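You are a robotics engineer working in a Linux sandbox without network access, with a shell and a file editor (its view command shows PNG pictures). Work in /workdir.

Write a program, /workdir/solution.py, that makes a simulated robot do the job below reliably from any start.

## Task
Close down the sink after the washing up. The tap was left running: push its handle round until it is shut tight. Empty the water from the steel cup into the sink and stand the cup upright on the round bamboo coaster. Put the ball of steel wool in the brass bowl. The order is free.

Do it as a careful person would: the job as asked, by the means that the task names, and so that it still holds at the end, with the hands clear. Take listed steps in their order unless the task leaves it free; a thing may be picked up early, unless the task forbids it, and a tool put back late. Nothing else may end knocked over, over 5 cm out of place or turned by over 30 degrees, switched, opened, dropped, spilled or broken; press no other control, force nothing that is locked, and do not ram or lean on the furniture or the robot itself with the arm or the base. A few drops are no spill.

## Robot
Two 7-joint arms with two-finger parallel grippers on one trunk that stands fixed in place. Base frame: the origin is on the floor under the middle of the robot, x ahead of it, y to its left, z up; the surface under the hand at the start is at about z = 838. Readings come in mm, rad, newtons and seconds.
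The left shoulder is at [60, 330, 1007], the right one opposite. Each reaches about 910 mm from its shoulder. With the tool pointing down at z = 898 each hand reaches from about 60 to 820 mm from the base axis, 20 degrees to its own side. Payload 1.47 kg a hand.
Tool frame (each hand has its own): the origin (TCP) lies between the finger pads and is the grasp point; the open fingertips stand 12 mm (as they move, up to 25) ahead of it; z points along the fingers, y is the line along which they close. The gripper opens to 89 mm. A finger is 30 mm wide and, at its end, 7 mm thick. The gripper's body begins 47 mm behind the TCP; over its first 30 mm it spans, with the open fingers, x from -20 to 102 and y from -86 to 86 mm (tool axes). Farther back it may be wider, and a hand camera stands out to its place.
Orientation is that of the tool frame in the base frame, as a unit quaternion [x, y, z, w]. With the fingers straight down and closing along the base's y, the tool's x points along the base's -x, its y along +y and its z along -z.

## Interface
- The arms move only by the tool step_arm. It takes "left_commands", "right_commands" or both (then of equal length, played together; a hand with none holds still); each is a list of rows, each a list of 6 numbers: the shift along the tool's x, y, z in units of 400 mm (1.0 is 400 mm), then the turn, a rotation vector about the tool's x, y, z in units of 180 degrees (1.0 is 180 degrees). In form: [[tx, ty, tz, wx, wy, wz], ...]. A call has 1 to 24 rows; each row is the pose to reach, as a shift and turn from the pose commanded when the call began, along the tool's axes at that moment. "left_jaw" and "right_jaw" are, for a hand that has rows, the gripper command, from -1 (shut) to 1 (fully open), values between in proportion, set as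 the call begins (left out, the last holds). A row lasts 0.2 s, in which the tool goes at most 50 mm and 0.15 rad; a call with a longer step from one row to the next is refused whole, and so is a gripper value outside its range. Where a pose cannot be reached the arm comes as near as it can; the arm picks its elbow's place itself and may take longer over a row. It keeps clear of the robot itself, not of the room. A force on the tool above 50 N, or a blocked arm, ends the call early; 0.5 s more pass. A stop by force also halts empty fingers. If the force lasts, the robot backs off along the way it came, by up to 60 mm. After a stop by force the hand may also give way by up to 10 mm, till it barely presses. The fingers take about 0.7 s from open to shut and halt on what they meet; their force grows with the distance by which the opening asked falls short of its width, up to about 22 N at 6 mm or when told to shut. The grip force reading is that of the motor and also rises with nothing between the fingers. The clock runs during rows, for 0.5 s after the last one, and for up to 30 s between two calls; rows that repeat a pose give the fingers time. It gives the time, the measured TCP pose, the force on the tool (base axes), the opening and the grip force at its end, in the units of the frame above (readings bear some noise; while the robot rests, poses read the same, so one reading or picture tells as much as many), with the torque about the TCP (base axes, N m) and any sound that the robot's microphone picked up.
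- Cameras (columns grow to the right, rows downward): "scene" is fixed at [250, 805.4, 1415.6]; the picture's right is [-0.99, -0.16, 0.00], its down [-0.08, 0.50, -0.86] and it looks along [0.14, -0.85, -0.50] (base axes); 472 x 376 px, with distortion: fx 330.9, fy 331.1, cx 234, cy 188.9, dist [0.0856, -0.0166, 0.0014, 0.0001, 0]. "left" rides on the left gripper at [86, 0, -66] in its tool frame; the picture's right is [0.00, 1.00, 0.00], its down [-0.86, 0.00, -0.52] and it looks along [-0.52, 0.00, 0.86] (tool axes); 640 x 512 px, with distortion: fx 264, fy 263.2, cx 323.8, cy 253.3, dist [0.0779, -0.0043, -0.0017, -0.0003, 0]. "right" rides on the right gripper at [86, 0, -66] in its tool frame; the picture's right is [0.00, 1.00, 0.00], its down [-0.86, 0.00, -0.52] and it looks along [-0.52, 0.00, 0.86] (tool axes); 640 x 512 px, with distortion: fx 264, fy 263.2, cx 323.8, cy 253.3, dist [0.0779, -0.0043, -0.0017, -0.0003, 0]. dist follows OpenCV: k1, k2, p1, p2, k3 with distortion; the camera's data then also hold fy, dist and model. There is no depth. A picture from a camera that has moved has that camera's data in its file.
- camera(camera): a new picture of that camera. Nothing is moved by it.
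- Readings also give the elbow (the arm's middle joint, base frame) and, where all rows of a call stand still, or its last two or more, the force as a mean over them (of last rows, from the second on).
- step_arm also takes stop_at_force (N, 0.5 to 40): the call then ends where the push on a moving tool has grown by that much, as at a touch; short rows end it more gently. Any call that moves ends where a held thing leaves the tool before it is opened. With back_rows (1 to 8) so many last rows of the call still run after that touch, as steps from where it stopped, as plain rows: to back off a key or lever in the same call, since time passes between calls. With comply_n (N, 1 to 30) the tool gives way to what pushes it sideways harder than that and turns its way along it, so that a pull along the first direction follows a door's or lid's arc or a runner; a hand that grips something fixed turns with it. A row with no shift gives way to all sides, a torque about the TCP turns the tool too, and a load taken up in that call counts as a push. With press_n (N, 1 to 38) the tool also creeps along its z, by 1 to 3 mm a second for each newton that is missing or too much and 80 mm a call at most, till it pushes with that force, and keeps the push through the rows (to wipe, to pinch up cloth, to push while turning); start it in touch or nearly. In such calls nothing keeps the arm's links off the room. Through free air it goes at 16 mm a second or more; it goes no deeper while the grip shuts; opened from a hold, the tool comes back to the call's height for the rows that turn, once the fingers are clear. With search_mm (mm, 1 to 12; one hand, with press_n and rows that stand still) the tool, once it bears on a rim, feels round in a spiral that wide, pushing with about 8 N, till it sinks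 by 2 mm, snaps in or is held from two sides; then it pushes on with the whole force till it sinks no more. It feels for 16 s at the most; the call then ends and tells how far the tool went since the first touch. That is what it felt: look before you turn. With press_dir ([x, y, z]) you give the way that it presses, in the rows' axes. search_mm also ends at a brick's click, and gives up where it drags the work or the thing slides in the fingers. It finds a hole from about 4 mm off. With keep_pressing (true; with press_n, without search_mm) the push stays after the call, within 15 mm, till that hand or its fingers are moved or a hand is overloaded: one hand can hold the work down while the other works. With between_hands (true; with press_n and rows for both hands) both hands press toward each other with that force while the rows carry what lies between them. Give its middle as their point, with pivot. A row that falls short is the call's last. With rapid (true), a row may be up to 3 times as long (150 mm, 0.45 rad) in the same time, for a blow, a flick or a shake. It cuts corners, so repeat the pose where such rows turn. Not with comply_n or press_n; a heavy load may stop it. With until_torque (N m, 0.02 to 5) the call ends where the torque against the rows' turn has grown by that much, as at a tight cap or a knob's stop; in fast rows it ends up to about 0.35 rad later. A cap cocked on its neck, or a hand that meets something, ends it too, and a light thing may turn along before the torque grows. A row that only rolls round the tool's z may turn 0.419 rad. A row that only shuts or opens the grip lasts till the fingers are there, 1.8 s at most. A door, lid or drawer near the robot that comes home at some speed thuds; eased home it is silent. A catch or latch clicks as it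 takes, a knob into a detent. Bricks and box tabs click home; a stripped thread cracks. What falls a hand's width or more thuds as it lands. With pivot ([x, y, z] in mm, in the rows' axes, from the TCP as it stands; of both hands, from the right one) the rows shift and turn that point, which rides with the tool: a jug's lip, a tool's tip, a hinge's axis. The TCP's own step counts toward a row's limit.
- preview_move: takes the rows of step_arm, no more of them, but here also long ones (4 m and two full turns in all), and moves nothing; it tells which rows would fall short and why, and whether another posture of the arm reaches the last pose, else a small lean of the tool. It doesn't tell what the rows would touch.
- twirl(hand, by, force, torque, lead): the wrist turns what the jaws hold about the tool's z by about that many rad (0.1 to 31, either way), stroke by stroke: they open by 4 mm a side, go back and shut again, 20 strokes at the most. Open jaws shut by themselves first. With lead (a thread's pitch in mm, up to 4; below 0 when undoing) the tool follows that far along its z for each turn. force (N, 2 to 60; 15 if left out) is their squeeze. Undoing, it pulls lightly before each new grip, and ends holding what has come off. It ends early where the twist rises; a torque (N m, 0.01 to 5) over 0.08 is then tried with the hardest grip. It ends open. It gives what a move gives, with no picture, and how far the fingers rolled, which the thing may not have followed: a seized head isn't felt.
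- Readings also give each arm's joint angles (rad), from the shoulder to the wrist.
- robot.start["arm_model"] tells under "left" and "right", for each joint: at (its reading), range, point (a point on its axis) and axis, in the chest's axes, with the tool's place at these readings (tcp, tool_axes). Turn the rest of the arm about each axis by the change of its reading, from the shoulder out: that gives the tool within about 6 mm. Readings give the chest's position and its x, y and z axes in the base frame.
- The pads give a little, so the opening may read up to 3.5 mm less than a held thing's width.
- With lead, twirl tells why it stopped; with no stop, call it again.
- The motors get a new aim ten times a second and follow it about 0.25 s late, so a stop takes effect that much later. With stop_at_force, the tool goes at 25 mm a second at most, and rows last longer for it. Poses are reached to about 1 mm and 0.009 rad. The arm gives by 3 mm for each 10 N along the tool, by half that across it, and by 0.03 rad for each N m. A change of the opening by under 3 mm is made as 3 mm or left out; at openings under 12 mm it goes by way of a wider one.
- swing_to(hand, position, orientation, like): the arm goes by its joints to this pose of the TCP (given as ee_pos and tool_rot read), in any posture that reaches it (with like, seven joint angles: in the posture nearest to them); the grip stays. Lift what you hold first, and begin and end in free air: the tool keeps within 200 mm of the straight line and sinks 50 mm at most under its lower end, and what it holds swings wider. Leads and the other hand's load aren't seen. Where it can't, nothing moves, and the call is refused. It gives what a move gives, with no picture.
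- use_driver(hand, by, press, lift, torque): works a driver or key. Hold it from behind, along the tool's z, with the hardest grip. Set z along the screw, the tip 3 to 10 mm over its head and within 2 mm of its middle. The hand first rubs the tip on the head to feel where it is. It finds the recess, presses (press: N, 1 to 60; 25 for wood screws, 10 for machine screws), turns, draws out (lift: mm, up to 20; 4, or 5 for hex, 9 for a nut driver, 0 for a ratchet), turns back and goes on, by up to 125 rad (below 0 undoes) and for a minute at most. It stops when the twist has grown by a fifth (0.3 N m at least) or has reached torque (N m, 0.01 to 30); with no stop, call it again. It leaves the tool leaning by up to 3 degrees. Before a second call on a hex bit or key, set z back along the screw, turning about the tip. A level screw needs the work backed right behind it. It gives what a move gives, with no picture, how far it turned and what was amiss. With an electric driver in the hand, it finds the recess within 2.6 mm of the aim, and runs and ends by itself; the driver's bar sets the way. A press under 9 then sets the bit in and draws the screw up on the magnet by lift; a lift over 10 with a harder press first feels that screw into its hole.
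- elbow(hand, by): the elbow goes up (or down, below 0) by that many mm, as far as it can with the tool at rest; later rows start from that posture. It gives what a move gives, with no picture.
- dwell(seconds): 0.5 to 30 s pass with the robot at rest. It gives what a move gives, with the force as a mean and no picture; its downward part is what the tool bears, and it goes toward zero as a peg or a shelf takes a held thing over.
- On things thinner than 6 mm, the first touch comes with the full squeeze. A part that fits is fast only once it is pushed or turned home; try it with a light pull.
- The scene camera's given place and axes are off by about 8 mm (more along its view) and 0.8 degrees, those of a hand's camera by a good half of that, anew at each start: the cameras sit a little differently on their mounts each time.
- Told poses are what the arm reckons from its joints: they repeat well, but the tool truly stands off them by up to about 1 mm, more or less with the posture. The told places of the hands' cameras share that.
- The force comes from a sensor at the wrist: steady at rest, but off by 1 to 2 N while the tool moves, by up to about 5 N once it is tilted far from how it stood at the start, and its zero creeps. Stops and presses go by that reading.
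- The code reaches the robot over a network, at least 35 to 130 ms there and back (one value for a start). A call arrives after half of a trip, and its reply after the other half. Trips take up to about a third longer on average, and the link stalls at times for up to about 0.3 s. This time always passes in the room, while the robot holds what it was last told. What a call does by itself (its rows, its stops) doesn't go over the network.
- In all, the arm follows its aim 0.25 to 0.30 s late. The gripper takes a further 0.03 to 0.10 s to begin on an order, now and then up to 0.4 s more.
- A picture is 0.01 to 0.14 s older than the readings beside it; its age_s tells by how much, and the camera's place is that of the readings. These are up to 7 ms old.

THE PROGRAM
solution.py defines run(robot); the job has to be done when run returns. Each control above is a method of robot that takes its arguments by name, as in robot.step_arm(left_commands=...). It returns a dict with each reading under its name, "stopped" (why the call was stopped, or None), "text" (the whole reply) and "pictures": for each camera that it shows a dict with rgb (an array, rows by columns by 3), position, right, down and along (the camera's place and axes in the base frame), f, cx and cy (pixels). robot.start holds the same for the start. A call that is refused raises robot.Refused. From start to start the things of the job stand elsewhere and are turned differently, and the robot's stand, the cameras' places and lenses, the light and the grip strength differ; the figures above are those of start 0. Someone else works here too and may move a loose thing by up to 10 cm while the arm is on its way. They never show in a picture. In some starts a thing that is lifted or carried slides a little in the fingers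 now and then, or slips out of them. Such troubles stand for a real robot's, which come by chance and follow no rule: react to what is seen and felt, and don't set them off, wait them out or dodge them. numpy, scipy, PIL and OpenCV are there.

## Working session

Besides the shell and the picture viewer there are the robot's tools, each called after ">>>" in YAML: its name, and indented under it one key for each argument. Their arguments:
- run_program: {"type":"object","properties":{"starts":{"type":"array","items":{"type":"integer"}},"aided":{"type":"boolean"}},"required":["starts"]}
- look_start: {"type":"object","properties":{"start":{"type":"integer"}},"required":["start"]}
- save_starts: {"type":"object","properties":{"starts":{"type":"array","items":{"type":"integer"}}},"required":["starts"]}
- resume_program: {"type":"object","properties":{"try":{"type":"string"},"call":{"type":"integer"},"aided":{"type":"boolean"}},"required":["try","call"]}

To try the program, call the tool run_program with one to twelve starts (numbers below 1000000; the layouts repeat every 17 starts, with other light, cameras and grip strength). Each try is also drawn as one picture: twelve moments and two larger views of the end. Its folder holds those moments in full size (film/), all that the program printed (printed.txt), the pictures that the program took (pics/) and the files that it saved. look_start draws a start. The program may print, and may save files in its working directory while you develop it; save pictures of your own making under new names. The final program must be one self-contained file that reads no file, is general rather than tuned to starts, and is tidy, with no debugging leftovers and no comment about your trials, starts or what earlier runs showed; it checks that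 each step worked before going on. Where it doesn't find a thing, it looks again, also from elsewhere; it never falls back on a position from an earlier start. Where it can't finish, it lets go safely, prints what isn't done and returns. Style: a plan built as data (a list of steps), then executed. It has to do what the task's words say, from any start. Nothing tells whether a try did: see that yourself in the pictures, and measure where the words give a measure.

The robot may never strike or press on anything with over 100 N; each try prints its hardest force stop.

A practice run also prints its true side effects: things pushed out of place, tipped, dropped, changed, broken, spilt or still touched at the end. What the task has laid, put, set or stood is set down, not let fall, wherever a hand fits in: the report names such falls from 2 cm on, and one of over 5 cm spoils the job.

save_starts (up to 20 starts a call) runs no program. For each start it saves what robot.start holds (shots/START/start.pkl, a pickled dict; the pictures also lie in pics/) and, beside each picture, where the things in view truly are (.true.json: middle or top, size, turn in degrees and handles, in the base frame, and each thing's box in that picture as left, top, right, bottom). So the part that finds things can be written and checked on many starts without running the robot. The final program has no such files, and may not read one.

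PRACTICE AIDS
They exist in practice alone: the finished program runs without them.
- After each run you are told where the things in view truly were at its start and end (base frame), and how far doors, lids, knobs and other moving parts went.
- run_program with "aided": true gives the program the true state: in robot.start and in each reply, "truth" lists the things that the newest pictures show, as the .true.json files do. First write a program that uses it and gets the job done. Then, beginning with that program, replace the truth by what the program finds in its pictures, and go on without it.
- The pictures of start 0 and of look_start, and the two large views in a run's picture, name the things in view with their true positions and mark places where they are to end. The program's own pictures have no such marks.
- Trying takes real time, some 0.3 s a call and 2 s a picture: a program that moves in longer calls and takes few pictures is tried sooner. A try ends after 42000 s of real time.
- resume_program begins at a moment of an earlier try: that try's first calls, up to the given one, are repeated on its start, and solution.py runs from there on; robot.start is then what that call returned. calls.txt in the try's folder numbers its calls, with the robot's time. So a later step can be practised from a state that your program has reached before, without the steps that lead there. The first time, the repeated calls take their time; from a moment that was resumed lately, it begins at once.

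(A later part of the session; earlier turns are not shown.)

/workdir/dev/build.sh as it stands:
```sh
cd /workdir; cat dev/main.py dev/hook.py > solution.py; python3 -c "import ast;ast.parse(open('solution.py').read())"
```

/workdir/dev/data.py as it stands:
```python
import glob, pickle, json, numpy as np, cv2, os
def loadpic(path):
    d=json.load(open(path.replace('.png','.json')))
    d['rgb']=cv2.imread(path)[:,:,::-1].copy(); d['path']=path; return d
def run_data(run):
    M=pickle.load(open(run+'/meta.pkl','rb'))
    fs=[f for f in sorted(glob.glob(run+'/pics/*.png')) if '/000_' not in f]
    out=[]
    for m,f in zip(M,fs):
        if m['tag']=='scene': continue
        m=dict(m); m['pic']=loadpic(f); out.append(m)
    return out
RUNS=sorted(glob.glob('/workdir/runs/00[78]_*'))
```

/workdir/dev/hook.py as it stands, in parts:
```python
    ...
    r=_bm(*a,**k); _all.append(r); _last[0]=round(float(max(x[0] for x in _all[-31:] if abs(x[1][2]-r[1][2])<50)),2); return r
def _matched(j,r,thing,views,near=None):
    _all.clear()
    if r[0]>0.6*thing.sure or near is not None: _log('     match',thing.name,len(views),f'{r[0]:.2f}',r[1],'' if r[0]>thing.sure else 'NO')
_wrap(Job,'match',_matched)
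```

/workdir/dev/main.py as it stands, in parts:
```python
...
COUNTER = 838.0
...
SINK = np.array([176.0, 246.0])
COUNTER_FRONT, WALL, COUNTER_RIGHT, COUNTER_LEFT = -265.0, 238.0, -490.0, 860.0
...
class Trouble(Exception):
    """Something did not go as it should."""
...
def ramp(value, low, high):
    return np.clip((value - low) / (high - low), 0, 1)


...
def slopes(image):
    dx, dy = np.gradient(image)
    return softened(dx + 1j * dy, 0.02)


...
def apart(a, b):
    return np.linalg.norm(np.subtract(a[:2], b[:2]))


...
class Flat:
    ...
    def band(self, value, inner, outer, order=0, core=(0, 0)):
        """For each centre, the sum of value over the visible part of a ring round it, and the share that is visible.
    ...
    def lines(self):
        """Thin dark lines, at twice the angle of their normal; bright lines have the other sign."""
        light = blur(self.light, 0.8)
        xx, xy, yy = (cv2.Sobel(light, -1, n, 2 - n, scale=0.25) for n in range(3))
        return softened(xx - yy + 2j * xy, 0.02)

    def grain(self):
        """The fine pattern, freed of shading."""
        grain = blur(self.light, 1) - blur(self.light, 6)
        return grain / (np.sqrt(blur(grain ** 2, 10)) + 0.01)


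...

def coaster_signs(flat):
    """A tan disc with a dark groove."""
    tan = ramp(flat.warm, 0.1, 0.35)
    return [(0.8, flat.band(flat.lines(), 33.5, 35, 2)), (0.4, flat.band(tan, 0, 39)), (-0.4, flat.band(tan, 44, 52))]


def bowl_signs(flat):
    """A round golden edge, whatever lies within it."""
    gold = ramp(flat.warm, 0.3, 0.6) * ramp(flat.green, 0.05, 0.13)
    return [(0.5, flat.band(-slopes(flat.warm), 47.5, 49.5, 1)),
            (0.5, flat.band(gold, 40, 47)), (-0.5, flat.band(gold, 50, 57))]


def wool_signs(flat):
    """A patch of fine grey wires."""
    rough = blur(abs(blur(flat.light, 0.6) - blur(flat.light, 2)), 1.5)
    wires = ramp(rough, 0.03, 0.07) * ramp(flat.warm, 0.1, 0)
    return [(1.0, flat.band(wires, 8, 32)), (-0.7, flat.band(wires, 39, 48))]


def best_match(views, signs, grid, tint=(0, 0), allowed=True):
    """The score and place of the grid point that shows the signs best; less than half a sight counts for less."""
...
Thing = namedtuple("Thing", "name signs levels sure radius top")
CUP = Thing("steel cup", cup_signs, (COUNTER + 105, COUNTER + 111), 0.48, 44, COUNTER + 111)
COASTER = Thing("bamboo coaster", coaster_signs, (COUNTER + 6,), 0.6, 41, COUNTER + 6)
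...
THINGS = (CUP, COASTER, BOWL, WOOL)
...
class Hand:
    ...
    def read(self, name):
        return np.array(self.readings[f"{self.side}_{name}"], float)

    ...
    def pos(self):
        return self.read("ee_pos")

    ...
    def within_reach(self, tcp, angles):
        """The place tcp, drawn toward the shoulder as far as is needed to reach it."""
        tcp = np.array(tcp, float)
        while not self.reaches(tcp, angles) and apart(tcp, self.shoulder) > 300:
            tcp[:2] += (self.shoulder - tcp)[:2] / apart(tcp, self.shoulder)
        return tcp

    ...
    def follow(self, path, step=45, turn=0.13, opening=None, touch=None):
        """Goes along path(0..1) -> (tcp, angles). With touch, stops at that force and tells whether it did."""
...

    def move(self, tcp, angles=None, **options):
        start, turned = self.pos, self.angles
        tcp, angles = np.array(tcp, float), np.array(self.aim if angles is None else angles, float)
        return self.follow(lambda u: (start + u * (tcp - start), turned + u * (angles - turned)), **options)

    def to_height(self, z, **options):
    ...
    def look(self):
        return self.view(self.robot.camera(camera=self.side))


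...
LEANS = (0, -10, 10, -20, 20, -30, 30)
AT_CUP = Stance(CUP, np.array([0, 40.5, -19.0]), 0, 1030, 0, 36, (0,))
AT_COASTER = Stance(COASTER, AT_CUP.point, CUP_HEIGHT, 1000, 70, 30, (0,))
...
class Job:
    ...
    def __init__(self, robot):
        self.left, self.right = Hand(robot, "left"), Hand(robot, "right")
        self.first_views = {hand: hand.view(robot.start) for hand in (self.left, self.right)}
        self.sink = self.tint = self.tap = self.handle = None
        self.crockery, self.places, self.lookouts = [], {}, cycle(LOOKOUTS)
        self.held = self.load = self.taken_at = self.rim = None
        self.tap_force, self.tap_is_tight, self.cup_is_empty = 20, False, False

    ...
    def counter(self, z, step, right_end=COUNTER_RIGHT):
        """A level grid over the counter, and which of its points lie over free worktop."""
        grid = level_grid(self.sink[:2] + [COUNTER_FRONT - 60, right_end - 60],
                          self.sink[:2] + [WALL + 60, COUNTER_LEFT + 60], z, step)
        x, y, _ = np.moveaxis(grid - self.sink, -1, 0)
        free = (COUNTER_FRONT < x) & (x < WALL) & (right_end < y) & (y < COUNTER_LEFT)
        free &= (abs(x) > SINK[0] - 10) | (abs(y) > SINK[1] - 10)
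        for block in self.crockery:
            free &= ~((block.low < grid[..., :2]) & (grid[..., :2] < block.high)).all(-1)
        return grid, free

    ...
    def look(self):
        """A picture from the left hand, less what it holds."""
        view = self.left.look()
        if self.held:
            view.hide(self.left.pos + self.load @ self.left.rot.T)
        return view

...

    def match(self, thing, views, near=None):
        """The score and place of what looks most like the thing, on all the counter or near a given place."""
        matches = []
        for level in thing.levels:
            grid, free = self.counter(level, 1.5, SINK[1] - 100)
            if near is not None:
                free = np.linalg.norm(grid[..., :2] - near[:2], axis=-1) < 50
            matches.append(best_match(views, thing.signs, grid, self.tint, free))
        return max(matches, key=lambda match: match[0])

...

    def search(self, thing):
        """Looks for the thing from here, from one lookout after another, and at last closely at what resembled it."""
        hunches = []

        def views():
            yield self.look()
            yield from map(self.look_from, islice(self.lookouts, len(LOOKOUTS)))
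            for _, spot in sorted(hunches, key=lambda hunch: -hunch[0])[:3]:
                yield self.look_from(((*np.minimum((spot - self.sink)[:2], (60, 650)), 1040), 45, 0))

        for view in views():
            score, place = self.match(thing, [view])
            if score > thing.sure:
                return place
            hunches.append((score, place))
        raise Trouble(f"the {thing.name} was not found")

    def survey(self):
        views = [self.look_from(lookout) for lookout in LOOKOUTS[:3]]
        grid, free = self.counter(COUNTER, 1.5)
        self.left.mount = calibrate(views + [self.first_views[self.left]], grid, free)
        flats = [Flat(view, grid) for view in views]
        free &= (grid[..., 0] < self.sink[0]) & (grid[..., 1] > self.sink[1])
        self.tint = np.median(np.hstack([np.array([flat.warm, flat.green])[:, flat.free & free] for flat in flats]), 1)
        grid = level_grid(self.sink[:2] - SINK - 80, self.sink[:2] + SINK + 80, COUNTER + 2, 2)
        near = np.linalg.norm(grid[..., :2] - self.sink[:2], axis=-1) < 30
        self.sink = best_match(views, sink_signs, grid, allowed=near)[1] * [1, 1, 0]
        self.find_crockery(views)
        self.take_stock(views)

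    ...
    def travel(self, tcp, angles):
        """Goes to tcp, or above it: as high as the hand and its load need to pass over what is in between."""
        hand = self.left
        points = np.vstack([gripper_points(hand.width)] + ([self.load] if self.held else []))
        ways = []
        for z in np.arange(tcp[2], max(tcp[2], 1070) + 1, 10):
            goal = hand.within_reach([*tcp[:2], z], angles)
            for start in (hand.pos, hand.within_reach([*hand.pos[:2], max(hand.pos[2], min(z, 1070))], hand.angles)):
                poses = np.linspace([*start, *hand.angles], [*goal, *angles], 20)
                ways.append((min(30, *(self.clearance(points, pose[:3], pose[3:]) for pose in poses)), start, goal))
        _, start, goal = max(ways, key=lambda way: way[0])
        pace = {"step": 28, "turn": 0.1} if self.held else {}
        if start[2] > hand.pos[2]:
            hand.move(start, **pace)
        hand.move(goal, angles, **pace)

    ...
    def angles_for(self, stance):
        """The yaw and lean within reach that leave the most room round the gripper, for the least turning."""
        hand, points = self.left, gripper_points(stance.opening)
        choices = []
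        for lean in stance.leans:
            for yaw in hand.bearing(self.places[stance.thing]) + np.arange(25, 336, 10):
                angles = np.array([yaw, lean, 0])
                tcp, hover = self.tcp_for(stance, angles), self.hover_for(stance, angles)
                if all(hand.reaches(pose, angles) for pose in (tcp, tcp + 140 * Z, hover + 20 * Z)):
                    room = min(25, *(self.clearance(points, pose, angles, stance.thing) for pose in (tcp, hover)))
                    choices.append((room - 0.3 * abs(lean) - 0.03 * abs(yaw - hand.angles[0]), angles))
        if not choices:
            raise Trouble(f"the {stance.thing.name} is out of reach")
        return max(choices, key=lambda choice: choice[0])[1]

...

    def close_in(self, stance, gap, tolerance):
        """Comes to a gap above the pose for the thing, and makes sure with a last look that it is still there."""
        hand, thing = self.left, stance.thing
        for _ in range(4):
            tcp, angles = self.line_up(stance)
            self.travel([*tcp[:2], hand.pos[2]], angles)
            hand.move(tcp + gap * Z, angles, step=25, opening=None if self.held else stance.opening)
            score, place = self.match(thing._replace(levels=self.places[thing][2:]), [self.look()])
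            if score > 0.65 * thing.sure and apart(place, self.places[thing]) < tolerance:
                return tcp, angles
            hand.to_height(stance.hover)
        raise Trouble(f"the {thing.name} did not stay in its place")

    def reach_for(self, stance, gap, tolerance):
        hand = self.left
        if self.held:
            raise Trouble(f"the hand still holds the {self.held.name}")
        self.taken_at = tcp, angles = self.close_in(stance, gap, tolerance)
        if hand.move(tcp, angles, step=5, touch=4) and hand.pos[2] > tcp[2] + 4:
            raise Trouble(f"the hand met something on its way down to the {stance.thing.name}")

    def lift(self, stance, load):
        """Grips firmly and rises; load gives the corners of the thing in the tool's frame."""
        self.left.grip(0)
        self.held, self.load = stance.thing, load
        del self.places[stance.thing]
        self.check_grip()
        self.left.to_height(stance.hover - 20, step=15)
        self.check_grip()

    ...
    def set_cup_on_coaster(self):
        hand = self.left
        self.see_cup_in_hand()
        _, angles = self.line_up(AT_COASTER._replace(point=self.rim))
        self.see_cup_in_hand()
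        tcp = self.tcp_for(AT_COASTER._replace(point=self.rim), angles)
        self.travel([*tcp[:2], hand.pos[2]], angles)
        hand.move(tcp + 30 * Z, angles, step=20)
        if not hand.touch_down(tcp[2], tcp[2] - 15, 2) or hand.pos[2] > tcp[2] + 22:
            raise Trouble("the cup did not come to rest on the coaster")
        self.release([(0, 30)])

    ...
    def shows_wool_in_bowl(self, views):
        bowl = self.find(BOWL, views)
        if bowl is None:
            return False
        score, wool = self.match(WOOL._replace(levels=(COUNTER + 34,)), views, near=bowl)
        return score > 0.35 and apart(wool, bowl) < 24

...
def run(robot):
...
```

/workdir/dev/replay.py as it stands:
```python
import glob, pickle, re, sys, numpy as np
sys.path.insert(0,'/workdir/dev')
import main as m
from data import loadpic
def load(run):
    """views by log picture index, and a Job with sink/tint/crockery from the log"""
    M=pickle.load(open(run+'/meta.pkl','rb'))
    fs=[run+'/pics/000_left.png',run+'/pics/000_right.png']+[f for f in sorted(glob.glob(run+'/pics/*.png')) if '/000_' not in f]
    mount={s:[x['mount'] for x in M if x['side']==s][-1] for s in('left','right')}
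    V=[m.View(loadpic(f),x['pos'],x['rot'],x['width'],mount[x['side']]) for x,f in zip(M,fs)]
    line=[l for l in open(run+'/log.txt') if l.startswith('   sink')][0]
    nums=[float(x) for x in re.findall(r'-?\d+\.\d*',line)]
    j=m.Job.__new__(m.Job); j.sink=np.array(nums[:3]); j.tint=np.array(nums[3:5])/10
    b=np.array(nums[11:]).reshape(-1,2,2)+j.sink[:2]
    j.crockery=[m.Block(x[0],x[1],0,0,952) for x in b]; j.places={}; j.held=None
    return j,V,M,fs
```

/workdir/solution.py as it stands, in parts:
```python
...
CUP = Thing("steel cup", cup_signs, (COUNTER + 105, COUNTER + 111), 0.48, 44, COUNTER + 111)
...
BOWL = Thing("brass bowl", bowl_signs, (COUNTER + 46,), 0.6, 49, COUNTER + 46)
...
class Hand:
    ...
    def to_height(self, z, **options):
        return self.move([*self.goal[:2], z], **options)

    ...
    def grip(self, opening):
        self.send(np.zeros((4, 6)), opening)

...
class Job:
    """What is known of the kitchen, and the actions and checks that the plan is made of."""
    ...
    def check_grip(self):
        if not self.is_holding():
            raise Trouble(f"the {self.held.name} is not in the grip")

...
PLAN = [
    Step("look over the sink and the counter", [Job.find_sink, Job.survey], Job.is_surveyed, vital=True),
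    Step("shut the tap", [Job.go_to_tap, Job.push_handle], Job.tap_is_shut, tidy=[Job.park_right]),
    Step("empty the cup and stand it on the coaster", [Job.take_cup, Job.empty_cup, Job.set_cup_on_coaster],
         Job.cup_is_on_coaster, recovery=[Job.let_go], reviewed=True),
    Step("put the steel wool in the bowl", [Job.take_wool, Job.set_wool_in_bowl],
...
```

```bash
cd /workdir && python3 - <<'EOF'
p='dev/main.py'; s=open(p).read()
def between(a,b,new):
    global s
    i=s.index(a); k=s.index(b,i) if b else len(s); s=s[:i]+new+s[k:]
def rep(a,b):
    global s
    assert s.count(a)==1,(a,s.count(a)); s=s.replace(a,b)
rep("    gold = ramp(flat.warm, 0.3, 0.6) * ramp(flat.green, 0.05, 0.13)\n","    gold = ramp(flat.warm, 0.3, 0.6) * ramp(flat.green, 0.05, 0.13) * ramp(flat.warm / 2 - flat.green, 0.02, 0.08)\n")
rep("(COUNTER + 105, COUNTER + 111), 0.48","(COUNTER + 107, COUNTER + 113), 0.5")
rep("np.array([0, 40.5, -19.0]), 0, 1030","np.array([0, 40.5, -19.0]), -2, 1030")
open(p,'w').write(s)
EOF
cd dev && cat > t20.py <<'EOF'
from replay import *
from multiprocessing import Pool
import cv2; cv2.setNumThreads(1)
def one(run):
    j,V,M,fs=load(run); out=[]
    true={t:[j.match(t,V[2:5])[1]] for t in m.THINGS}
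    true[m.WOOL].append(true[m.BOWL][0]); true[m.CUP].append(true[m.COASTER][0])
    for t in (m.WOOL,m.COASTER,m.CUP):
        fl=[]
        for k,(v,x) in enumerate(zip(V,M)):
            if x['side']!='left' or not (x['width']>80 or 30<x['width']<38): continue
            best=(0,)
            for lv in t.levels:
                grid,free=j.counter(lv,1.5,146)
                for p in true[t]: free=free&(np.linalg.norm(grid[...,:2]-p[:2],axis=-1)>45)
                s,p=m.best_match([v],t.signs,grid,j.tint,free)
                if s>best[0]: best=(s,k,np.round(p-j.sink)[:2].astype(int).tolist(), [u.name for u in m.THINGS if any(m.apart(q,p)<70 for q in true[u])])
            fl.append(best)
        fl.sort(key=lambda b:-b[0])
        out.append(f"{run[-11:]} {t.name[-7:]} "+' '.join(f"{b[0]:.2f}@{b[1]}{b[2]}{b[3] or ''}" for b in fl[:2]))
    return out
if __name__=='__main__':
    R=Pool(4).map(one,[r for r in sorted(glob.glob('/workdir/runs/01[03]_*')) if r[-11:] not in('010_start31','013_start36','010_start45')])
    for i in range(3):
        for r in R: print(r[i])
EOF
time python3 t20.py
```

```text
010_start32 el wool 0.49@3[238, 294] 0.47@26[238, 296]
010_start33 el wool 0.52@3[238, 270] 0.49@24[-230, 536]['steel cup', 'bamboo coaster']
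010_start34 el wool 0.58@24[-253, 476] 0.57@20[236, 287]
010_start41 el wool 0.56@3[238, 269] 0.54@34[236, 272]
013_start35 el wool 0.48@19[188, 497] 0.45@3[238, 270]
013_start37 el wool 0.55@20[234, 286] 0.54@27[238, 272]
013_start38 el wool 0.54@26[238, 485] 0.52@12[238, 284]
013_start39 el wool 0.49@21[227, 288] 0.42@3[238, 274]
013_start40 el wool 0.45@12[208, 474] 0.44@26[-178, 760]
013_start42 el wool 0.44@12[238, 284] 0.43@21[118, 443]
013_start45 el wool 0.48@21[-28, 600]['brass bowl', 'steel wool'] 0.45@20[-80, 521]['steel cup', 'bamboo coaster']
010_start32 coaster 0.48@21[-42, 558] 0.46@13[-36, 515]['brass bowl', 'steel wool']
010_start33 coaster 0.59@3[-46, 492]['brass bowl', 'steel wool'] 0.43@4[-22, 492]['brass bowl', 'steel wool']
010_start34 coaster 0.47@2[54, 452]['brass bowl', 'steel wool'] 0.46@21[47, 461]['brass bowl', 'steel wool']
010_start41 coaster 0.54@29[-68, 524]['brass bowl', 'steel wool'] 0.52@17[-62, 514]['brass bowl', 'steel wool']
013_start35 coaster 0.60@19[-42, 444]['brass bowl', 'steel wool'] 0.59@13[-31, 514]
013_start37 coaster 0.54@12[-126, 646]['brass bowl', 'steel wool'] 0.49@19[-110, 640]['brass bowl', 'steel wool']
013_start38 coaster 0.57@3[-116, 618]['brass bowl', 'steel wool'] 0.47@26[-122, 630]['brass bowl', 'steel wool']
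013_start39 coaster 0.46@3[53, 450]['brass bowl', 'steel wool'] 0.43@2[60, 410]['brass bowl', 'steel wool']
013_start40 coaster 0.51@19[32, 430]['brass bowl', 'steel wool'] 0.47@12[-16, 437]['brass bowl', 'steel wool']
013_start42 coaster 0.59@13[-64, 560]['brass bowl', 'steel wool'] 0.53@3[-76, 587]['brass bowl', 'steel wool']
013_start45 coaster 0.70@13[-73, 602]['brass bowl', 'steel wool'] 0.44@12[-61, 660]['brass bowl', 'steel wool']
010_start32 eel cup 0.36@2[-37, 257]['steel wool'] 0.35@24[-194, 466]
010_start33 eel cup 0.39@25[-102, 254]['steel cup'] 0.34@19[-31, 629]
010_start34 eel cup 0.38@25[-103, 256] 0.35@2[-31, 244]
010_start41 eel cup 0.40@25[58, 404] 0.40@28[120, 244]
013_start35 eel cup 0.47@2[-48, 240] 0.43@20[131, 238]
013_start37 eel cup 0.39@12[-244, 215] 0.37@26[-106, 256]
013_start38 eel cup 0.40@26[-91, 533]['brass bowl', 'steel wool'] 0.35@3[-90, 533]['brass bowl', 'steel wool']
013_start39 eel cup 0.40@25[-43, 256] 0.37@19[-206, 458]
013_start40 eel cup 0.34@25[-104, 257]['steel wool'] 0.33@21[-128, 256]
013_start42 eel cup 0.41@2[-40, 240] 0.39@26[-61, 504]['brass bowl', 'steel wool']
013_start45 eel cup 0.40@25[-43, 252] 0.35@19[-198, 442]
real	0m37.750s
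user	1m9.975s
sys	0m4.515s
```

```bash
cd /workdir && python3 - <<'EOF'
p='dev/main.py'; s=open(p).read()
def between(a,b,new):
    global s
    i=s.index(a); k=s.index(b,i) if b else len(s); s=s[:i]+new+s[k:]
def rep(a,b):
    global s
    assert s.count(a)==1,(a,s.count(a)); s=s.replace(a,b)
rep('''    def grain(self):''','''    def gold(self):
        return ramp(self.warm, 0.3, 0.6) * ramp(self.green, 0.05, 0.13) * ramp(self.warm / 2 - self.green, 0.02, 0.08)

    def grain(self):''')
between("def coaster_signs","def wool_signs",'''def coaster_signs(flat):
    """A tan disc with a dark groove."""
    tan = ramp(flat.warm, 0.1, 0.35)
    return [(0.8, flat.band(flat.lines(), 33.5, 35, 2)),
            (0.4, flat.band(tan - 2 * flat.gold(), 0, 39)), (-0.4, flat.band(tan, 44, 52))]


def bowl_signs(flat):
    """A round golden edge, whatever lies within it."""
    gold = flat.gold()
    return [(0.5, flat.band(-slopes(flat.warm), 47.5, 49.5, 1)),
            (0.5, flat.band(gold, 40, 47)), (-0.5, flat.band(gold, 50, 57))]


''')
rep("COUNTER + 113), 0.5,","COUNTER + 113), 0.53,")
rep("free = (COUNTER_FRONT < x) & (x < WALL) &","free = (COUNTER_FRONT + 10 < x) & (x < WALL - 30) &")
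between("    def match(self, thing","    def search",'''    def match(self, thing, views, near=None, reach=150):
        """The score and place of what looks most like the thing, on all the counter or within reach of a place."""
        surfaces = [self.counter(level, 1.5, SINK[1] - 100) for level in thing.levels]
        if thing.signs is cup_signs and COASTER in self.places:
            # A cup that stands on the coaster's edge leans away from it, so that its rim lies on a cone.
            grid, free = self.counter(COUNTER + 109, 1.5, SINK[1] - 100)
            aside = apart(grid, self.places[COASTER])
            surfaces.append((grid - 0.16 * (aside[..., None] - 72) * Z, free & (abs(aside - 75) < 25)))
        if near is not None:
            surfaces = [(grid, free & (apart(grid, near) < reach)) for grid, free in surfaces]
        return max((best_match(views, thing.signs, grid, self.tint, free) for grid, free in surfaces),
                   key=lambda match: match[0])

    def find(self, thing, views):
        """Where the views show the thing, not far from where it was last seen; or None."""
        score, place = self.match(thing, views, self.places.get(thing))
        return place if score > thing.sure else None

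    def take_stock(self, views):
        """Notes the places of the things that the views show, and tells which these are."""
        found = {thing: self.find(thing, views) for thing in THINGS if thing is not self.held}
        found = {thing: place for thing, place in found.items() if place is not None}
        self.places.update(found)
        return found

''')
rep('''    return np.linalg.norm(np.subtract(a[:2], b[:2]))''','''    """The level distance between points."""
    return np.linalg.norm(np.asarray(a)[..., :2] - np.asarray(b)[..., :2], axis=-1)''')
rep("near = np.linalg.norm(grid[..., :2] - self.sink[:2], axis=-1) < 30\n        self.sink = best_match(views, sink_signs, grid, allowed=near)[1]","self.sink = best_match(views, sink_signs, grid, allowed=apart(grid, self.sink) < 30)[1]")
rep("views, near=bowl)","views, bowl, 50)")
rep('''            score, place = self.match(thing._replace(levels=self.places[thing][2:]), [self.look()])
            if score > 0.65 * thing.sure and apart(place, self.places[thing]) < tolerance:''','''            score, place = self.match(thing, [self.look()], self.places[thing])
            if score > 0.7 * thing.sure and apart(place, self.places[thing]) < tolerance:''')
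open(p,'w').write(s)
p='dev/hook.py'; s=open(p).read()
s=s.replace("def _matched(j,r,thing,views,near=None):","def _matched(j,r,thing,views,near=None,reach=None):").replace("or near is not None:","or reach is not None:")
open(p,'w').write(s)
EOF
cd dev && python3 t20.py | grep -v "el cup" ; grep -h "bamboo coaster [13] " ../runs/013_*/log.txt | awk '$5>0.62{print $5}' | sort | head -5 | tr '\n' ' '
```

```text
010_start32 el wool 0.36@13[-70, 342] 0.34@26[-181, 746]
010_start34 el wool 0.58@24[-253, 476] 0.42@20[144, 461]
010_start41 el wool 0.41@32[194, 467] 0.39@18[-62, 314]['steel wool']
013_start35 el wool 0.48@19[188, 497] 0.42@25[29, 858]
013_start37 el wool 0.45@19[208, 257] 0.43@27[158, 500]
013_start40 el wool 0.45@12[208, 474] 0.44@26[-178, 760]
013_start42 el wool 0.43@21[118, 443] 0.39@3[156, 500]
010_start32 coaster 0.33@26[-152, 797] 0.32@13[-85, 346]
010_start33 coaster 0.35@26[-254, 562] 0.33@4[62, 254]
010_start34 coaster 0.32@25[-220, 281] 0.32@13[22, 281]['steel wool']
010_start41 coaster 0.32@18[28, 254] 0.30@24[-20, 330]['steel wool']
013_start37 coaster 0.29@21[98, 516] 0.29@20[98, 518]
013_start38 coaster 0.31@26[4, 514] 0.31@12[30, 252]['steel wool']
013_start39 coaster 0.33@19[-40, 582] 0.32@13[-4, 377]
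013_start40 coaster 0.32@20[144, 266] 0.32@27[-132, 746]
013_start42 coaster 0.31@19[-244, 390] 0.30@25[-222, 278]
0.63 0.68 0.75 0.80 0.88 
```

```bash
cd /workdir && python3 - <<'EOF'
p='dev/main.py'; s=open(p).read()
def between(a,b,new):
    global s
    i=s.index(a); k=s.index(b,i) if b else len(s); s=s[:i]+new+s[k:]
def rep(a,b):
    global s
    assert s.count(a)==1,(a,s.count(a)); s=s.replace(a,b)
rep('''    def move(self, tcp, angles=None, **options):
        start, turned = self.pos, self.angles
        tcp, angles = np.array(tcp, float), np.array(self.aim if angles is None else angles, float)
        return self.follow(lambda u: (start + u * (tcp - start), turned + u * (angles - turned)), **options)
''','''    def move(self, tcp, angles=None, roughly=False, **options):
        """Goes in a straight line; if roughly, the line bends toward the shoulder where it is out of reach."""
        start, end = np.array([self.pos, self.angles]), np.array([tcp, self.aim if angles is None else angles])

        def line(share):
            place, turned = start + share * (end - start)
            return self.within_reach(place, turned) if roughly else place, turned

        return self.follow(line, **options)
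''')
rep("        hand.move(goal, angles, **pace)","        hand.move(goal, angles, roughly=True, **pace)")
rep('''                    choices.append((room - 0.3 * abs(lean) - 0.03 * abs(yaw - hand.angles[0]), angles))''',
'''                    bumps = sum(abs(angles - bad).max() < 40 for bad in self.bumps[stance.thing])
                    choices.append((room - 30 * bumps - 0.3 * abs(lean) - 0.03 * abs(yaw - hand.angles[0]), angles))''')
rep('''        """The yaw and lean within reach that leave the most room round the gripper, for the least turning."""''',
'''        """The yaw and lean within reach that leave the most room for the least turning, unlike those that failed."""''')
rep("        self.held = self.load =","        self.bumps = {thing: [] for thing in THINGS}\n        self.held = self.load =")
rep('''    def close_in(self, stance, gap, tolerance):''','''    def descend(self, thing, tcp, angles, step, force, opening=None):
        """Goes down to a pose by the thing, and gives up if anything is in the way."""
        if self.left.move(tcp, angles, step=step, touch=force, opening=opening) and self.left.pos[2] > tcp[2] + 4:
            self.bumps[thing].append(angles)
            raise Trouble(f"the hand met something on its way down to the {thing.name}")

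    def close_in(self, stance, gap, tolerance):''')
rep('''            hand.move(tcp + gap * Z, angles, step=25, opening=None if self.held else stance.opening)''',
'''            self.descend(thing, tcp + gap * Z, angles, 10, 6, None if self.held else stance.opening)''')
between("    def reach_for(self","    def lift(self",'''    def reach_for(self, stance, gap, tolerance):
        if self.held:
            raise Trouble(f"the hand still holds the {self.held.name}")
        self.taken_at = self.close_in(stance, gap, tolerance)
        self.descend(stance.thing, *self.taken_at, 5, 4)

''')
rep("        hand.move(tcp + 30 * Z, angles, step=20)\n","        self.descend(COASTER, tcp + 30 * Z, angles, 10, 6)\n")
open(p,'w').write(s)
EOF
cd dev && cat > t21.py <<'EOF'
from replay import *
from multiprocessing import Pool
import cv2; cv2.setNumThreads(1)
def one(run):
    j,V,M,fs=load(run)
    return run[-11:]+' '+' '.join('%s %.2f'%(t.name[-4:],j.match(t,V[2:5])[0]) for t in m.THINGS)+' | coaster singles '+' '.join('%.2f'%j.match(m.COASTER,[v])[0] for v in V[2:5])
if __name__=='__main__':
    for r in Pool(4).map(one,sorted(glob.glob('/workdir/runs/01[03]_*'))): print(r)
EOF
python3 t21.py
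```

```text
010_start31  cup 0.73 ster 0.93 bowl 0.87 wool 0.83 | coaster singles 1.02 0.84 0.94
010_start32  cup 0.77 ster 0.89 bowl 0.94 wool 0.80 | coaster singles 0.89 0.86 0.91
010_start33  cup 0.82 ster 0.79 bowl 0.92 wool 0.85 | coaster singles 0.90 0.57 0.89
010_start34  cup 0.68 ster 0.97 bowl 0.83 wool 0.86 | coaster singles 0.99 0.99 0.94
010_start41  cup 0.76 ster 0.99 bowl 0.96 wool 0.82 | coaster singles 0.97 1.00 1.00
010_start45  cup 0.76 ster 0.94 bowl 0.90 wool 0.52 | coaster singles 0.95 0.94 0.93
013_start35  cup 0.79 ster 0.93 bowl 0.95 wool 0.76 | coaster singles 0.99 0.90 0.91
013_start36  cup 0.78 ster 0.80 bowl 0.83 wool 0.79 | coaster singles 0.90 0.58 0.93
013_start37  cup 0.72 ster 0.93 bowl 0.80 wool 0.79 | coaster singles 0.99 0.81 1.00
013_start38  cup 0.77 ster 0.89 bowl 0.90 wool 0.81 | coaster singles 0.88 0.94 0.87
013_start39  cup 0.82 ster 0.94 bowl 0.87 wool 0.83 | coaster singles 0.96 0.94 0.92
013_start40  cup 0.75 ster 0.96 bowl 0.92 wool 0.89 | coaster singles 0.98 0.96 0.96
013_start42  cup 0.70 ster 0.92 bowl 0.86 wool 0.79 | coaster singles 0.97 0.45 0.91
013_start45  cup 0.77 ster 0.92 bowl 0.89 wool 0.56 | coaster singles 0.91 0.93 0.90
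```

```bash
cd /workdir && sh dev/build.sh; cat > dev/inject.py <<'EOF'

# ---- fault injection
_tf=Job.tcp_for; _state={'off':np.zeros(3),'done':set()}
def _mode(j): return {363:'lean',478:'lean+wool',385:'cupslip',391:'latecup'}[min((363,478,385,391),key=lambda x:abs(x-j._c))]
def _once(name):
    r=name not in _state['done']; _state['done'].add(name); return r
_sv=Job.survey
def _sv2(j): _sv(j); j._c=j.places[COASTER][0]; print('mode',_mode(j))
PLAN[0].actions[1]=_sv2
_set=Job.set_cup_on_coaster
def _set2(j):
    _state['off']=np.zeros(3)
    if _mode(j).startswith('lean') and _once('lean'): _state['off']=np.array([28,35,0]) if _mode(j)=='lean' else np.array([-50,-37,0])
    _set(j)
PLAN[2].actions[2]=_set2
Job.tcp_for=lambda j,s,a: _tf(j,s,a)+(_state['off'] if s.thing is COASTER else 0)
_lift=Job.lift
def _lift2(j,s,load):
    if _mode(j)=='cupslip' and s.thing is CUP and _once('cupslip'):
        j.left.grip(0); j.held,j.load=s.thing,load; del j.places[CUP]
        j.left.to_height(j.left.pos[2]+40,step=15); j.left.grip(24); j.left.to_height(j.left.pos[2]+15,step=15); j.left.grip(0); j.check_grip()
    _lift(j,s,load)
Job.lift=_lift2
_desc=Job.descend
def _desc2(j,thing,tcp,angles,*a):
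    if _mode(j)=='lean+wool' and thing is BOWL and _once('wool'):
        j.left.move(j.left.pos+[60,-50,-40]); j.left.grip(80); j.left.grip(0); j.check_grip()
    _desc(j,thing,tcp,angles,*a)
    if _mode(j)=='latecup' and thing is COASTER and _once('late'):
        j.left.grip(24); j.left.to_height(j.left.pos[2]+15,step=15); j.left.grip(0); j.check_grip()
Job.descend=_desc2
EOF
cat dev/inject.py >> solution.py
```

```text
(no output)
```

>>> run_program:
  starts: [35,37,40,42]

```text
start 35: the program ran to its end; ended at 242 s after 133 calls; force stops 0; side effects: none; picture: runs/018_start35/film.png
truly, at the start (base frame, mm): kitchen tap middle [695.0, -212.0, 1033.0], turned to 55.0 degrees (shut 0.0, open 90.0); steel cup middle [330.0, 100.0, 891.0], turned 173.0 degrees; steel sink middle [510.0, -205.0, 755.0], turned -90.0 degrees; bamboo coaster middle [363.0, 465.0, 841.0], turned 21.0 degrees; steel scourer middle [566.0, 117.0, 855.0], turned -76.0 degrees; bell metal bowl middle [450.0, 242.0, 861.0], turned -145.0 degrees; kitchen light switch middle [91.0, -694.0, 1262.0], turned to 22.0 degrees (shut 0.0, open 22.0); yard light switch middle [59.0, -694.0, 1264.0], turned to 0.0 degrees (shut 0.0, open 22.0); exhaust fan switch middle [27.0, -694.0, 1264.0], turned to 0.0 degrees (shut 0.0, open 22.0); wash shed light switch middle [-5.0, -694.0, 1262.0], turned to 22.0 degrees (shut 0.0, open 22.0)
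truly, at the end (base frame, mm): kitchen tap middle [692.0, -205.0, 1033.0], turned to -0.0 degrees (shut 0.0, open 90.0); steel cup middle [363.0, 466.0, 897.0], turned -66.0 degrees; steel sink middle [510.0, -205.0, 755.0], turned -90.0 degrees; bamboo coaster middle [363.0, 465.0, 841.0], turned 21.0 degrees; steel scourer middle [450.0, 244.0, 865.0], turned -69.0 degrees; bell metal bowl middle [450.0, 242.0, 861.0], turned -145.0 degrees; kitchen light switch middle [91.0, -694.0, 1262.0], turned to 22.0 degrees (shut 0.0, open 22.0); white mug middle [577.0, 420.0, 887.0], turned 80.0 degrees; yard light switch middle [59.0, -694.0, 1264.0], turned to 0.0 degrees (shut 0.0, open 22.0); sponge middle [688.0, 155.0, 938.0]; exhaust fan switch middle [27.0, -694.0, 1264.0], turned to 0.0 degrees (shut 0.0, open 22.0); kitchen left window bolt middle [721.0, 82.0, 1128.0], slid to 32.0 (shut 0.0, open 32.0); wash shed light switch middle [-5.0, -694.0, 1262.0], turned to 22.0 degrees (shut 0.0, open 22.0); dish soap dispenser middle [688.0, 155.0, 882.0], turned -90.0 degrees; white mug middle [674.0, 408.0, 887.0], turned -50.0 degrees; white mug middle [570.0, 541.0, 887.0], turned 90.0 degrees
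truly, parts that move: kitchen tap turns from 0 (shut) to 90 (open) degrees: 55 at the start, -0 to 55 on the way, -0 at the end; kitchen light switch turns from 0 (shut) to 22 (open) degrees: 22 at the start, 22 to 22 on the way, 22 at the end; yard light switch turns from 0 (shut) to 22 (open) degrees: 0 at the start, 0 to 0 on the way, 0 at the end; exhaust fan switch turns from 0 (shut) to 22 (open) degrees: 0 at the start, 0 to 0 on the way, 0 at the end; wash shed light switch turns from 0 (shut) to 22 (open) degrees: 22 at the start, 22 to 22 on the way, 22 at the end; kitchen left window bolt slides from 0 (shut) to 32 (open) mm: 32 at the start, 32 to 32 on the way, 32 at the end; kitchen right window bolt slides from 0 (shut) to 32 (open) mm: 32 at the start, 32 to 32 on the way, 32 at the end; kitchen right window turns from 0 (shut) to 85 (open) degrees: 0 at the start, 0 to 0 on the way, 0 at the end
mode lean
All done.

start 37: the program ran to its end; ended at 188 s after 106 calls; force stops 0; side effects: none; picture: runs/018_start37/film.png
truly, at the start (base frame, mm): kitchen tap middle [795.0, -262.0, 1033.0], turned to 55.0 degrees (shut 0.0, open 90.0); steel cup middle [457.0, 83.0, 891.0], turned -42.0 degrees; steel sink middle [610.0, -255.0, 755.0], turned -90.0 degrees; bamboo coaster middle [385.0, 244.0, 841.0], turned -126.0 degrees; steel scourer middle [657.0, 24.0, 855.0], turned -86.0 degrees; bell metal bowl middle [489.0, 389.0, 861.0], turned 8.0 degrees; kitchen light switch middle [191.0, -744.0, 1262.0], turned to 22.0 degrees (shut 0.0, open 22.0); yard light switch middle [159.0, -744.0, 1264.0], turned to 0.0 degrees (shut 0.0, open 22.0); exhaust fan switch middle [127.0, -744.0, 1264.0], turned to 0.0 degrees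 (shut 0.0, open 22.0); wash shed light switch middle [95.0, -744.0, 1262.0], turned to 22.0 degrees (shut 0.0, open 22.0)
truly, at the end (base frame, mm): kitchen tap middle [792.0, -255.0, 1033.0], turned to -0.0 degrees (shut 0.0, open 90.0); steel cup middle [388.0, 243.0, 897.0], turned -19.0 degrees; steel sink middle [610.0, -255.0, 755.0], turned -90.0 degrees; bamboo coaster middle [385.0, 244.0, 841.0], turned -126.0 degrees; steel scourer middle [488.0, 387.0, 865.0], turned -21.0 degrees; bell metal bowl middle [489.0, 389.0, 861.0], turned 7.0 degrees; kitchen light switch middle [191.0, -744.0, 1262.0], turned to 22.0 degrees (shut 0.0, open 22.0); yard light switch middle [159.0, -744.0, 1264.0], turned to 0.0 degrees (shut 0.0, open 22.0); exhaust fan switch middle [127.0, -744.0, 1264.0], turned to 0.0 degrees (shut 0.0, open 22.0); wash shed light switch middle [95.0, -744.0, 1262.0], turned to 22.0 degrees (shut 0.0, open 22.0); white mug middle [677.0, 370.0, 887.0], turned 80.0 degrees; sponge middle [788.0, 106.0, 938.0]; kitchen left window bolt middle [821.0, 32.0, 1128.0], slid to 32.0 (shut 0.0, open 32.0); dish soap dispenser middle [788.0, 105.0, 882.0], turned -90.0 degrees; white mug middle [774.0, 358.0, 887.0], turned -50.0 degrees; white mug middle [670.0, 491.0, 887.0], turned 90.0 degrees
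truly, parts that move: kitchen tap turns from 0 (shut) to 90 (open) degrees: 55 at the start, -0 to 55 on the way, -0 at the end; kitchen light switch turns from 0 (shut) to 22 (open) degrees: 22 at the start, 22 to 22 on the way, 22 at the end; yard light switch turns from 0 (shut) to 22 (open) degrees: 0 at the start, 0 to 0 on the way, 0 at the end; exhaust fan switch turns from 0 (shut) to 22 (open) degrees: 0 at the start, 0 to 0 on the way, 0 at the end; wash shed light switch turns from 0 (shut) to 22 (open) degrees: 22 at the start, 22 to 22 on the way, 22 at the end; kitchen left window bolt slides from 0 (shut) to 32 (open) mm: 32 at the start, 32 to 32 on the way, 32 at the end; kitchen right window bolt slides from 0 (shut) to 32 (open) mm: 32 at the start, 32 to 32 on the way, 32 at the end; kitchen right window turns from 0 (shut) to 85 (open) degrees: 0 at the start, 0 to 0 on the way, 0 at the end
mode cupslip
Trouble: the steel cup is not in the grip.
All done.

start 40: the program ran to its end; ended at 164 s after 91 calls; force stops 0; side effects: none; picture: runs/018_start40/film.png
truly, at the start (base frame, mm): kitchen tap middle [745.0, -212.0, 1033.0], turned to 55.0 degrees (shut 0.0, open 90.0); steel cup middle [366.0, 127.0, 891.0], turned -57.0 degrees; steel sink middle [560.0, -205.0, 755.0], turned -90.0 degrees; bamboo coaster middle [391.0, 458.0, 841.0], turned -22.0 degrees; steel scourer middle [499.0, 92.0, 855.0], turned 66.0 degrees; bell metal bowl middle [545.0, 231.0, 861.0], turned -89.0 degrees; kitchen light switch middle [141.0, -694.0, 1262.0], turned to 22.0 degrees (shut 0.0, open 22.0); yard light switch middle [109.0, -694.0, 1264.0], turned to 0.0 degrees (shut 0.0, open 22.0); exhaust fan switch middle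 [77.0, -694.0, 1264.0], turned to 0.0 degrees (shut 0.0, open 22.0); kitchen left window bolt middle [771.0, 82.0, 1128.0], slid to 32.0 (shut 0.0, open 32.0); kitchen right window bolt middle [771.0, -21.0, 1128.0], slid to 32.0 (shut 0.0, open 32.0)
truly, at the end (base frame, mm): kitchen tap middle [742.0, -205.0, 1033.0], turned to 0.0 degrees (shut 0.0, open 90.0); steel cup middle [393.0, 451.0, 897.0], turned -27.0 degrees; steel sink middle [560.0, -205.0, 755.0], turned -90.0 degrees; bamboo coaster middle [391.0, 458.0, 841.0], turned -21.0 degrees; steel scourer middle [545.0, 234.0, 865.0], turned 59.0 degrees; bell metal bowl middle [544.0, 232.0, 861.0], turned -89.0 degrees; kitchen light switch middle [141.0, -694.0, 1262.0], turned to 22.0 degrees (shut 0.0, open 22.0); yard light switch middle [109.0, -694.0, 1264.0], turned to 0.0 degrees (shut 0.0, open 22.0); exhaust fan switch middle [77.0, -694.0, 1264.0], turned to 0.0 degrees (shut 0.0, open 22.0); white mug middle [627.0, 420.0, 887.0], turned 80.0 degrees; wash shed light switch middle [45.0, -694.0, 1262.0], turned to 22.0 degrees (shut 0.0, open 22.0); sponge middle [738.0, 155.0, 938.0]; kitchen left window bolt middle [771.0, 82.0, 1128.0], slid to 32.0 (shut 0.0, open 32.0); dish soap dispenser middle [738.0, 155.0, 882.0], turned -90.0 degrees; white mug middle [724.0, 408.0, 887.0], turned -50.0 degrees; white mug middle [620.0, 540.0, 887.0], turned 90.0 degrees
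truly, parts that move: kitchen tap turns from 0 (shut) to 90 (open) degrees: 55 at the start, -0 to 55 on the way, 0 at the end; kitchen light switch turns from 0 (shut) to 22 (open) degrees: 22 at the start, 22 to 22 on the way, 22 at the end; yard light switch turns from 0 (shut) to 22 (open) degrees: 0 at the start, 0 to 0 on the way, 0 at the end; exhaust fan switch turns from 0 (shut) to 22 (open) degrees: 0 at the start, 0 to 0 on the way, 0 at the end; kitchen left window bolt slides from 0 (shut) to 32 (open) mm: 32 at the start, 32 to 32 on the way, 32 at the end; kitchen right window bolt slides from 0 (shut) to 32 (open) mm: 32 at the start, 32 to 32 on the way, 32 at the end; kitchen right window turns from 0 (shut) to 85 (open) degrees: 0 at the start, 0 to 0 on the way, 0 at the end; wash shed light switch turns from 0 (shut) to 22 (open) degrees: 22 at the start, 22 to 22 on the way, 22 at the end
mode latecup
Trouble: the steel cup is not in the grip.
All done.

start 42: the program ran to its end; ended at 284 s after 149 calls; force stops 0; side effects: none; picture: runs/018_start42/film.png
truly, at the start (base frame, mm): kitchen tap middle [745.0, -212.0, 1033.0], turned to 55.0 degrees (shut 0.0, open 90.0); steel cup middle [455.0, 100.0, 891.0], turned -29.0 degrees; steel sink middle [560.0, -205.0, 755.0], turned -90.0 degrees; bamboo coaster middle [478.0, 478.0, 841.0], turned -16.0 degrees; steel scourer middle [602.0, 129.0, 855.0], turned -55.0 degrees; bell metal bowl middle [495.0, 357.0, 861.0], turned -173.0 degrees; kitchen light switch middle [141.0, -694.0, 1262.0], turned to 22.0 degrees (shut 0.0, open 22.0); yard light switch middle [109.0, -694.0, 1264.0], turned to 0.0 degrees (shut 0.0, open 22.0); exhaust fan switch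 middle [77.0, -694.0, 1264.0], turned to 0.0 degrees (shut 0.0, open 22.0); kitchen left window bolt middle [771.0, 82.0, 1128.0], slid to 32.0 (shut 0.0, open 32.0)
truly, at the end (base frame, mm): kitchen tap middle [742.0, -205.0, 1033.0], turned to -0.0 degrees (shut 0.0, open 90.0); steel cup middle [470.0, 483.0, 896.0], turned 77.0 degrees; steel sink middle [560.0, -205.0, 755.0], turned -90.0 degrees; bamboo coaster middle [478.0, 478.0, 841.0], turned -16.0 degrees; steel scourer middle [492.0, 357.0, 866.0], turned 14.0 degrees; bell metal bowl middle [494.0, 358.0, 861.0], turned -170.0 degrees; kitchen light switch middle [141.0, -694.0, 1262.0], turned to 22.0 degrees (shut 0.0, open 22.0); yard light switch middle [109.0, -694.0, 1264.0], turned to 0.0 degrees (shut 0.0, open 22.0); exhaust fan switch middle [77.0, -694.0, 1264.0], turned to 0.0 degrees (shut 0.0, open 22.0); white mug middle [627.0, 420.0, 887.0], turned 80.0 degrees; wash shed light switch middle [45.0, -694.0, 1262.0], turned to 22.0 degrees (shut 0.0, open 22.0); sponge middle [738.0, 155.0, 938.0]; kitchen left window bolt middle [771.0, 82.0, 1128.0], slid to 32.0 (shut 0.0, open 32.0); dish soap dispenser middle [738.0, 155.0, 882.0], turned -90.0 degrees; white mug middle [724.0, 408.0, 887.0], turned -50.0 degrees; white mug middle [620.0, 540.0, 887.0], turned 90.0 degrees
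truly, parts that move: kitchen tap turns from 0 (shut) to 90 (open) degrees: 55 at the start, -0 to 55 on the way, -0 at the end; kitchen light switch turns from 0 (shut) to 22 (open) degrees: 22 at the start, 22 to 22 on the way, 22 at the end; yard light switch turns from 0 (shut) to 22 (open) degrees: 0 at the start, 0 to 0 on the way, 0 at the end; exhaust fan switch turns from 0 (shut) to 22 (open) degrees: 0 at the start, 0 to 0 on the way, 0 at the end; kitchen left window bolt slides from 0 (shut) to 32 (open) mm: 32 at the start, 32 to 32 on the way, 32 at the end; kitchen right window bolt slides from 0 (shut) to 32 (open) mm: 32 at the start, 32 to 32 on the way, 32 at the end; kitchen right window turns from 0 (shut) to 85 (open) degrees: 0 at the start, 0 to 0 on the way, 0 at the end; wash shed light switch turns from 0 (shut) to 22 (open) degrees: 22 at the start, 22 to 22 on the way, 22 at the end
mode lean+wool
Trouble: the steel wool is not in the grip.
Trouble: the hand met something on its way down to the steel wool.
All done.
```

```bash
cd /workdir && awk '/jaw 30/{f=1} f' runs/018_start42/log.txt | cut -c1-110 | grep -v "NO$\|picture" | awk 'NR<=200' | grep -v "^   angles" | sed 's/ F \[[^]]*\]//' | tr -s ' ' | head -120 | paste - - | column -t -s$'\t' | cut -c1-170
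```

```text
bash: column: command not found
```

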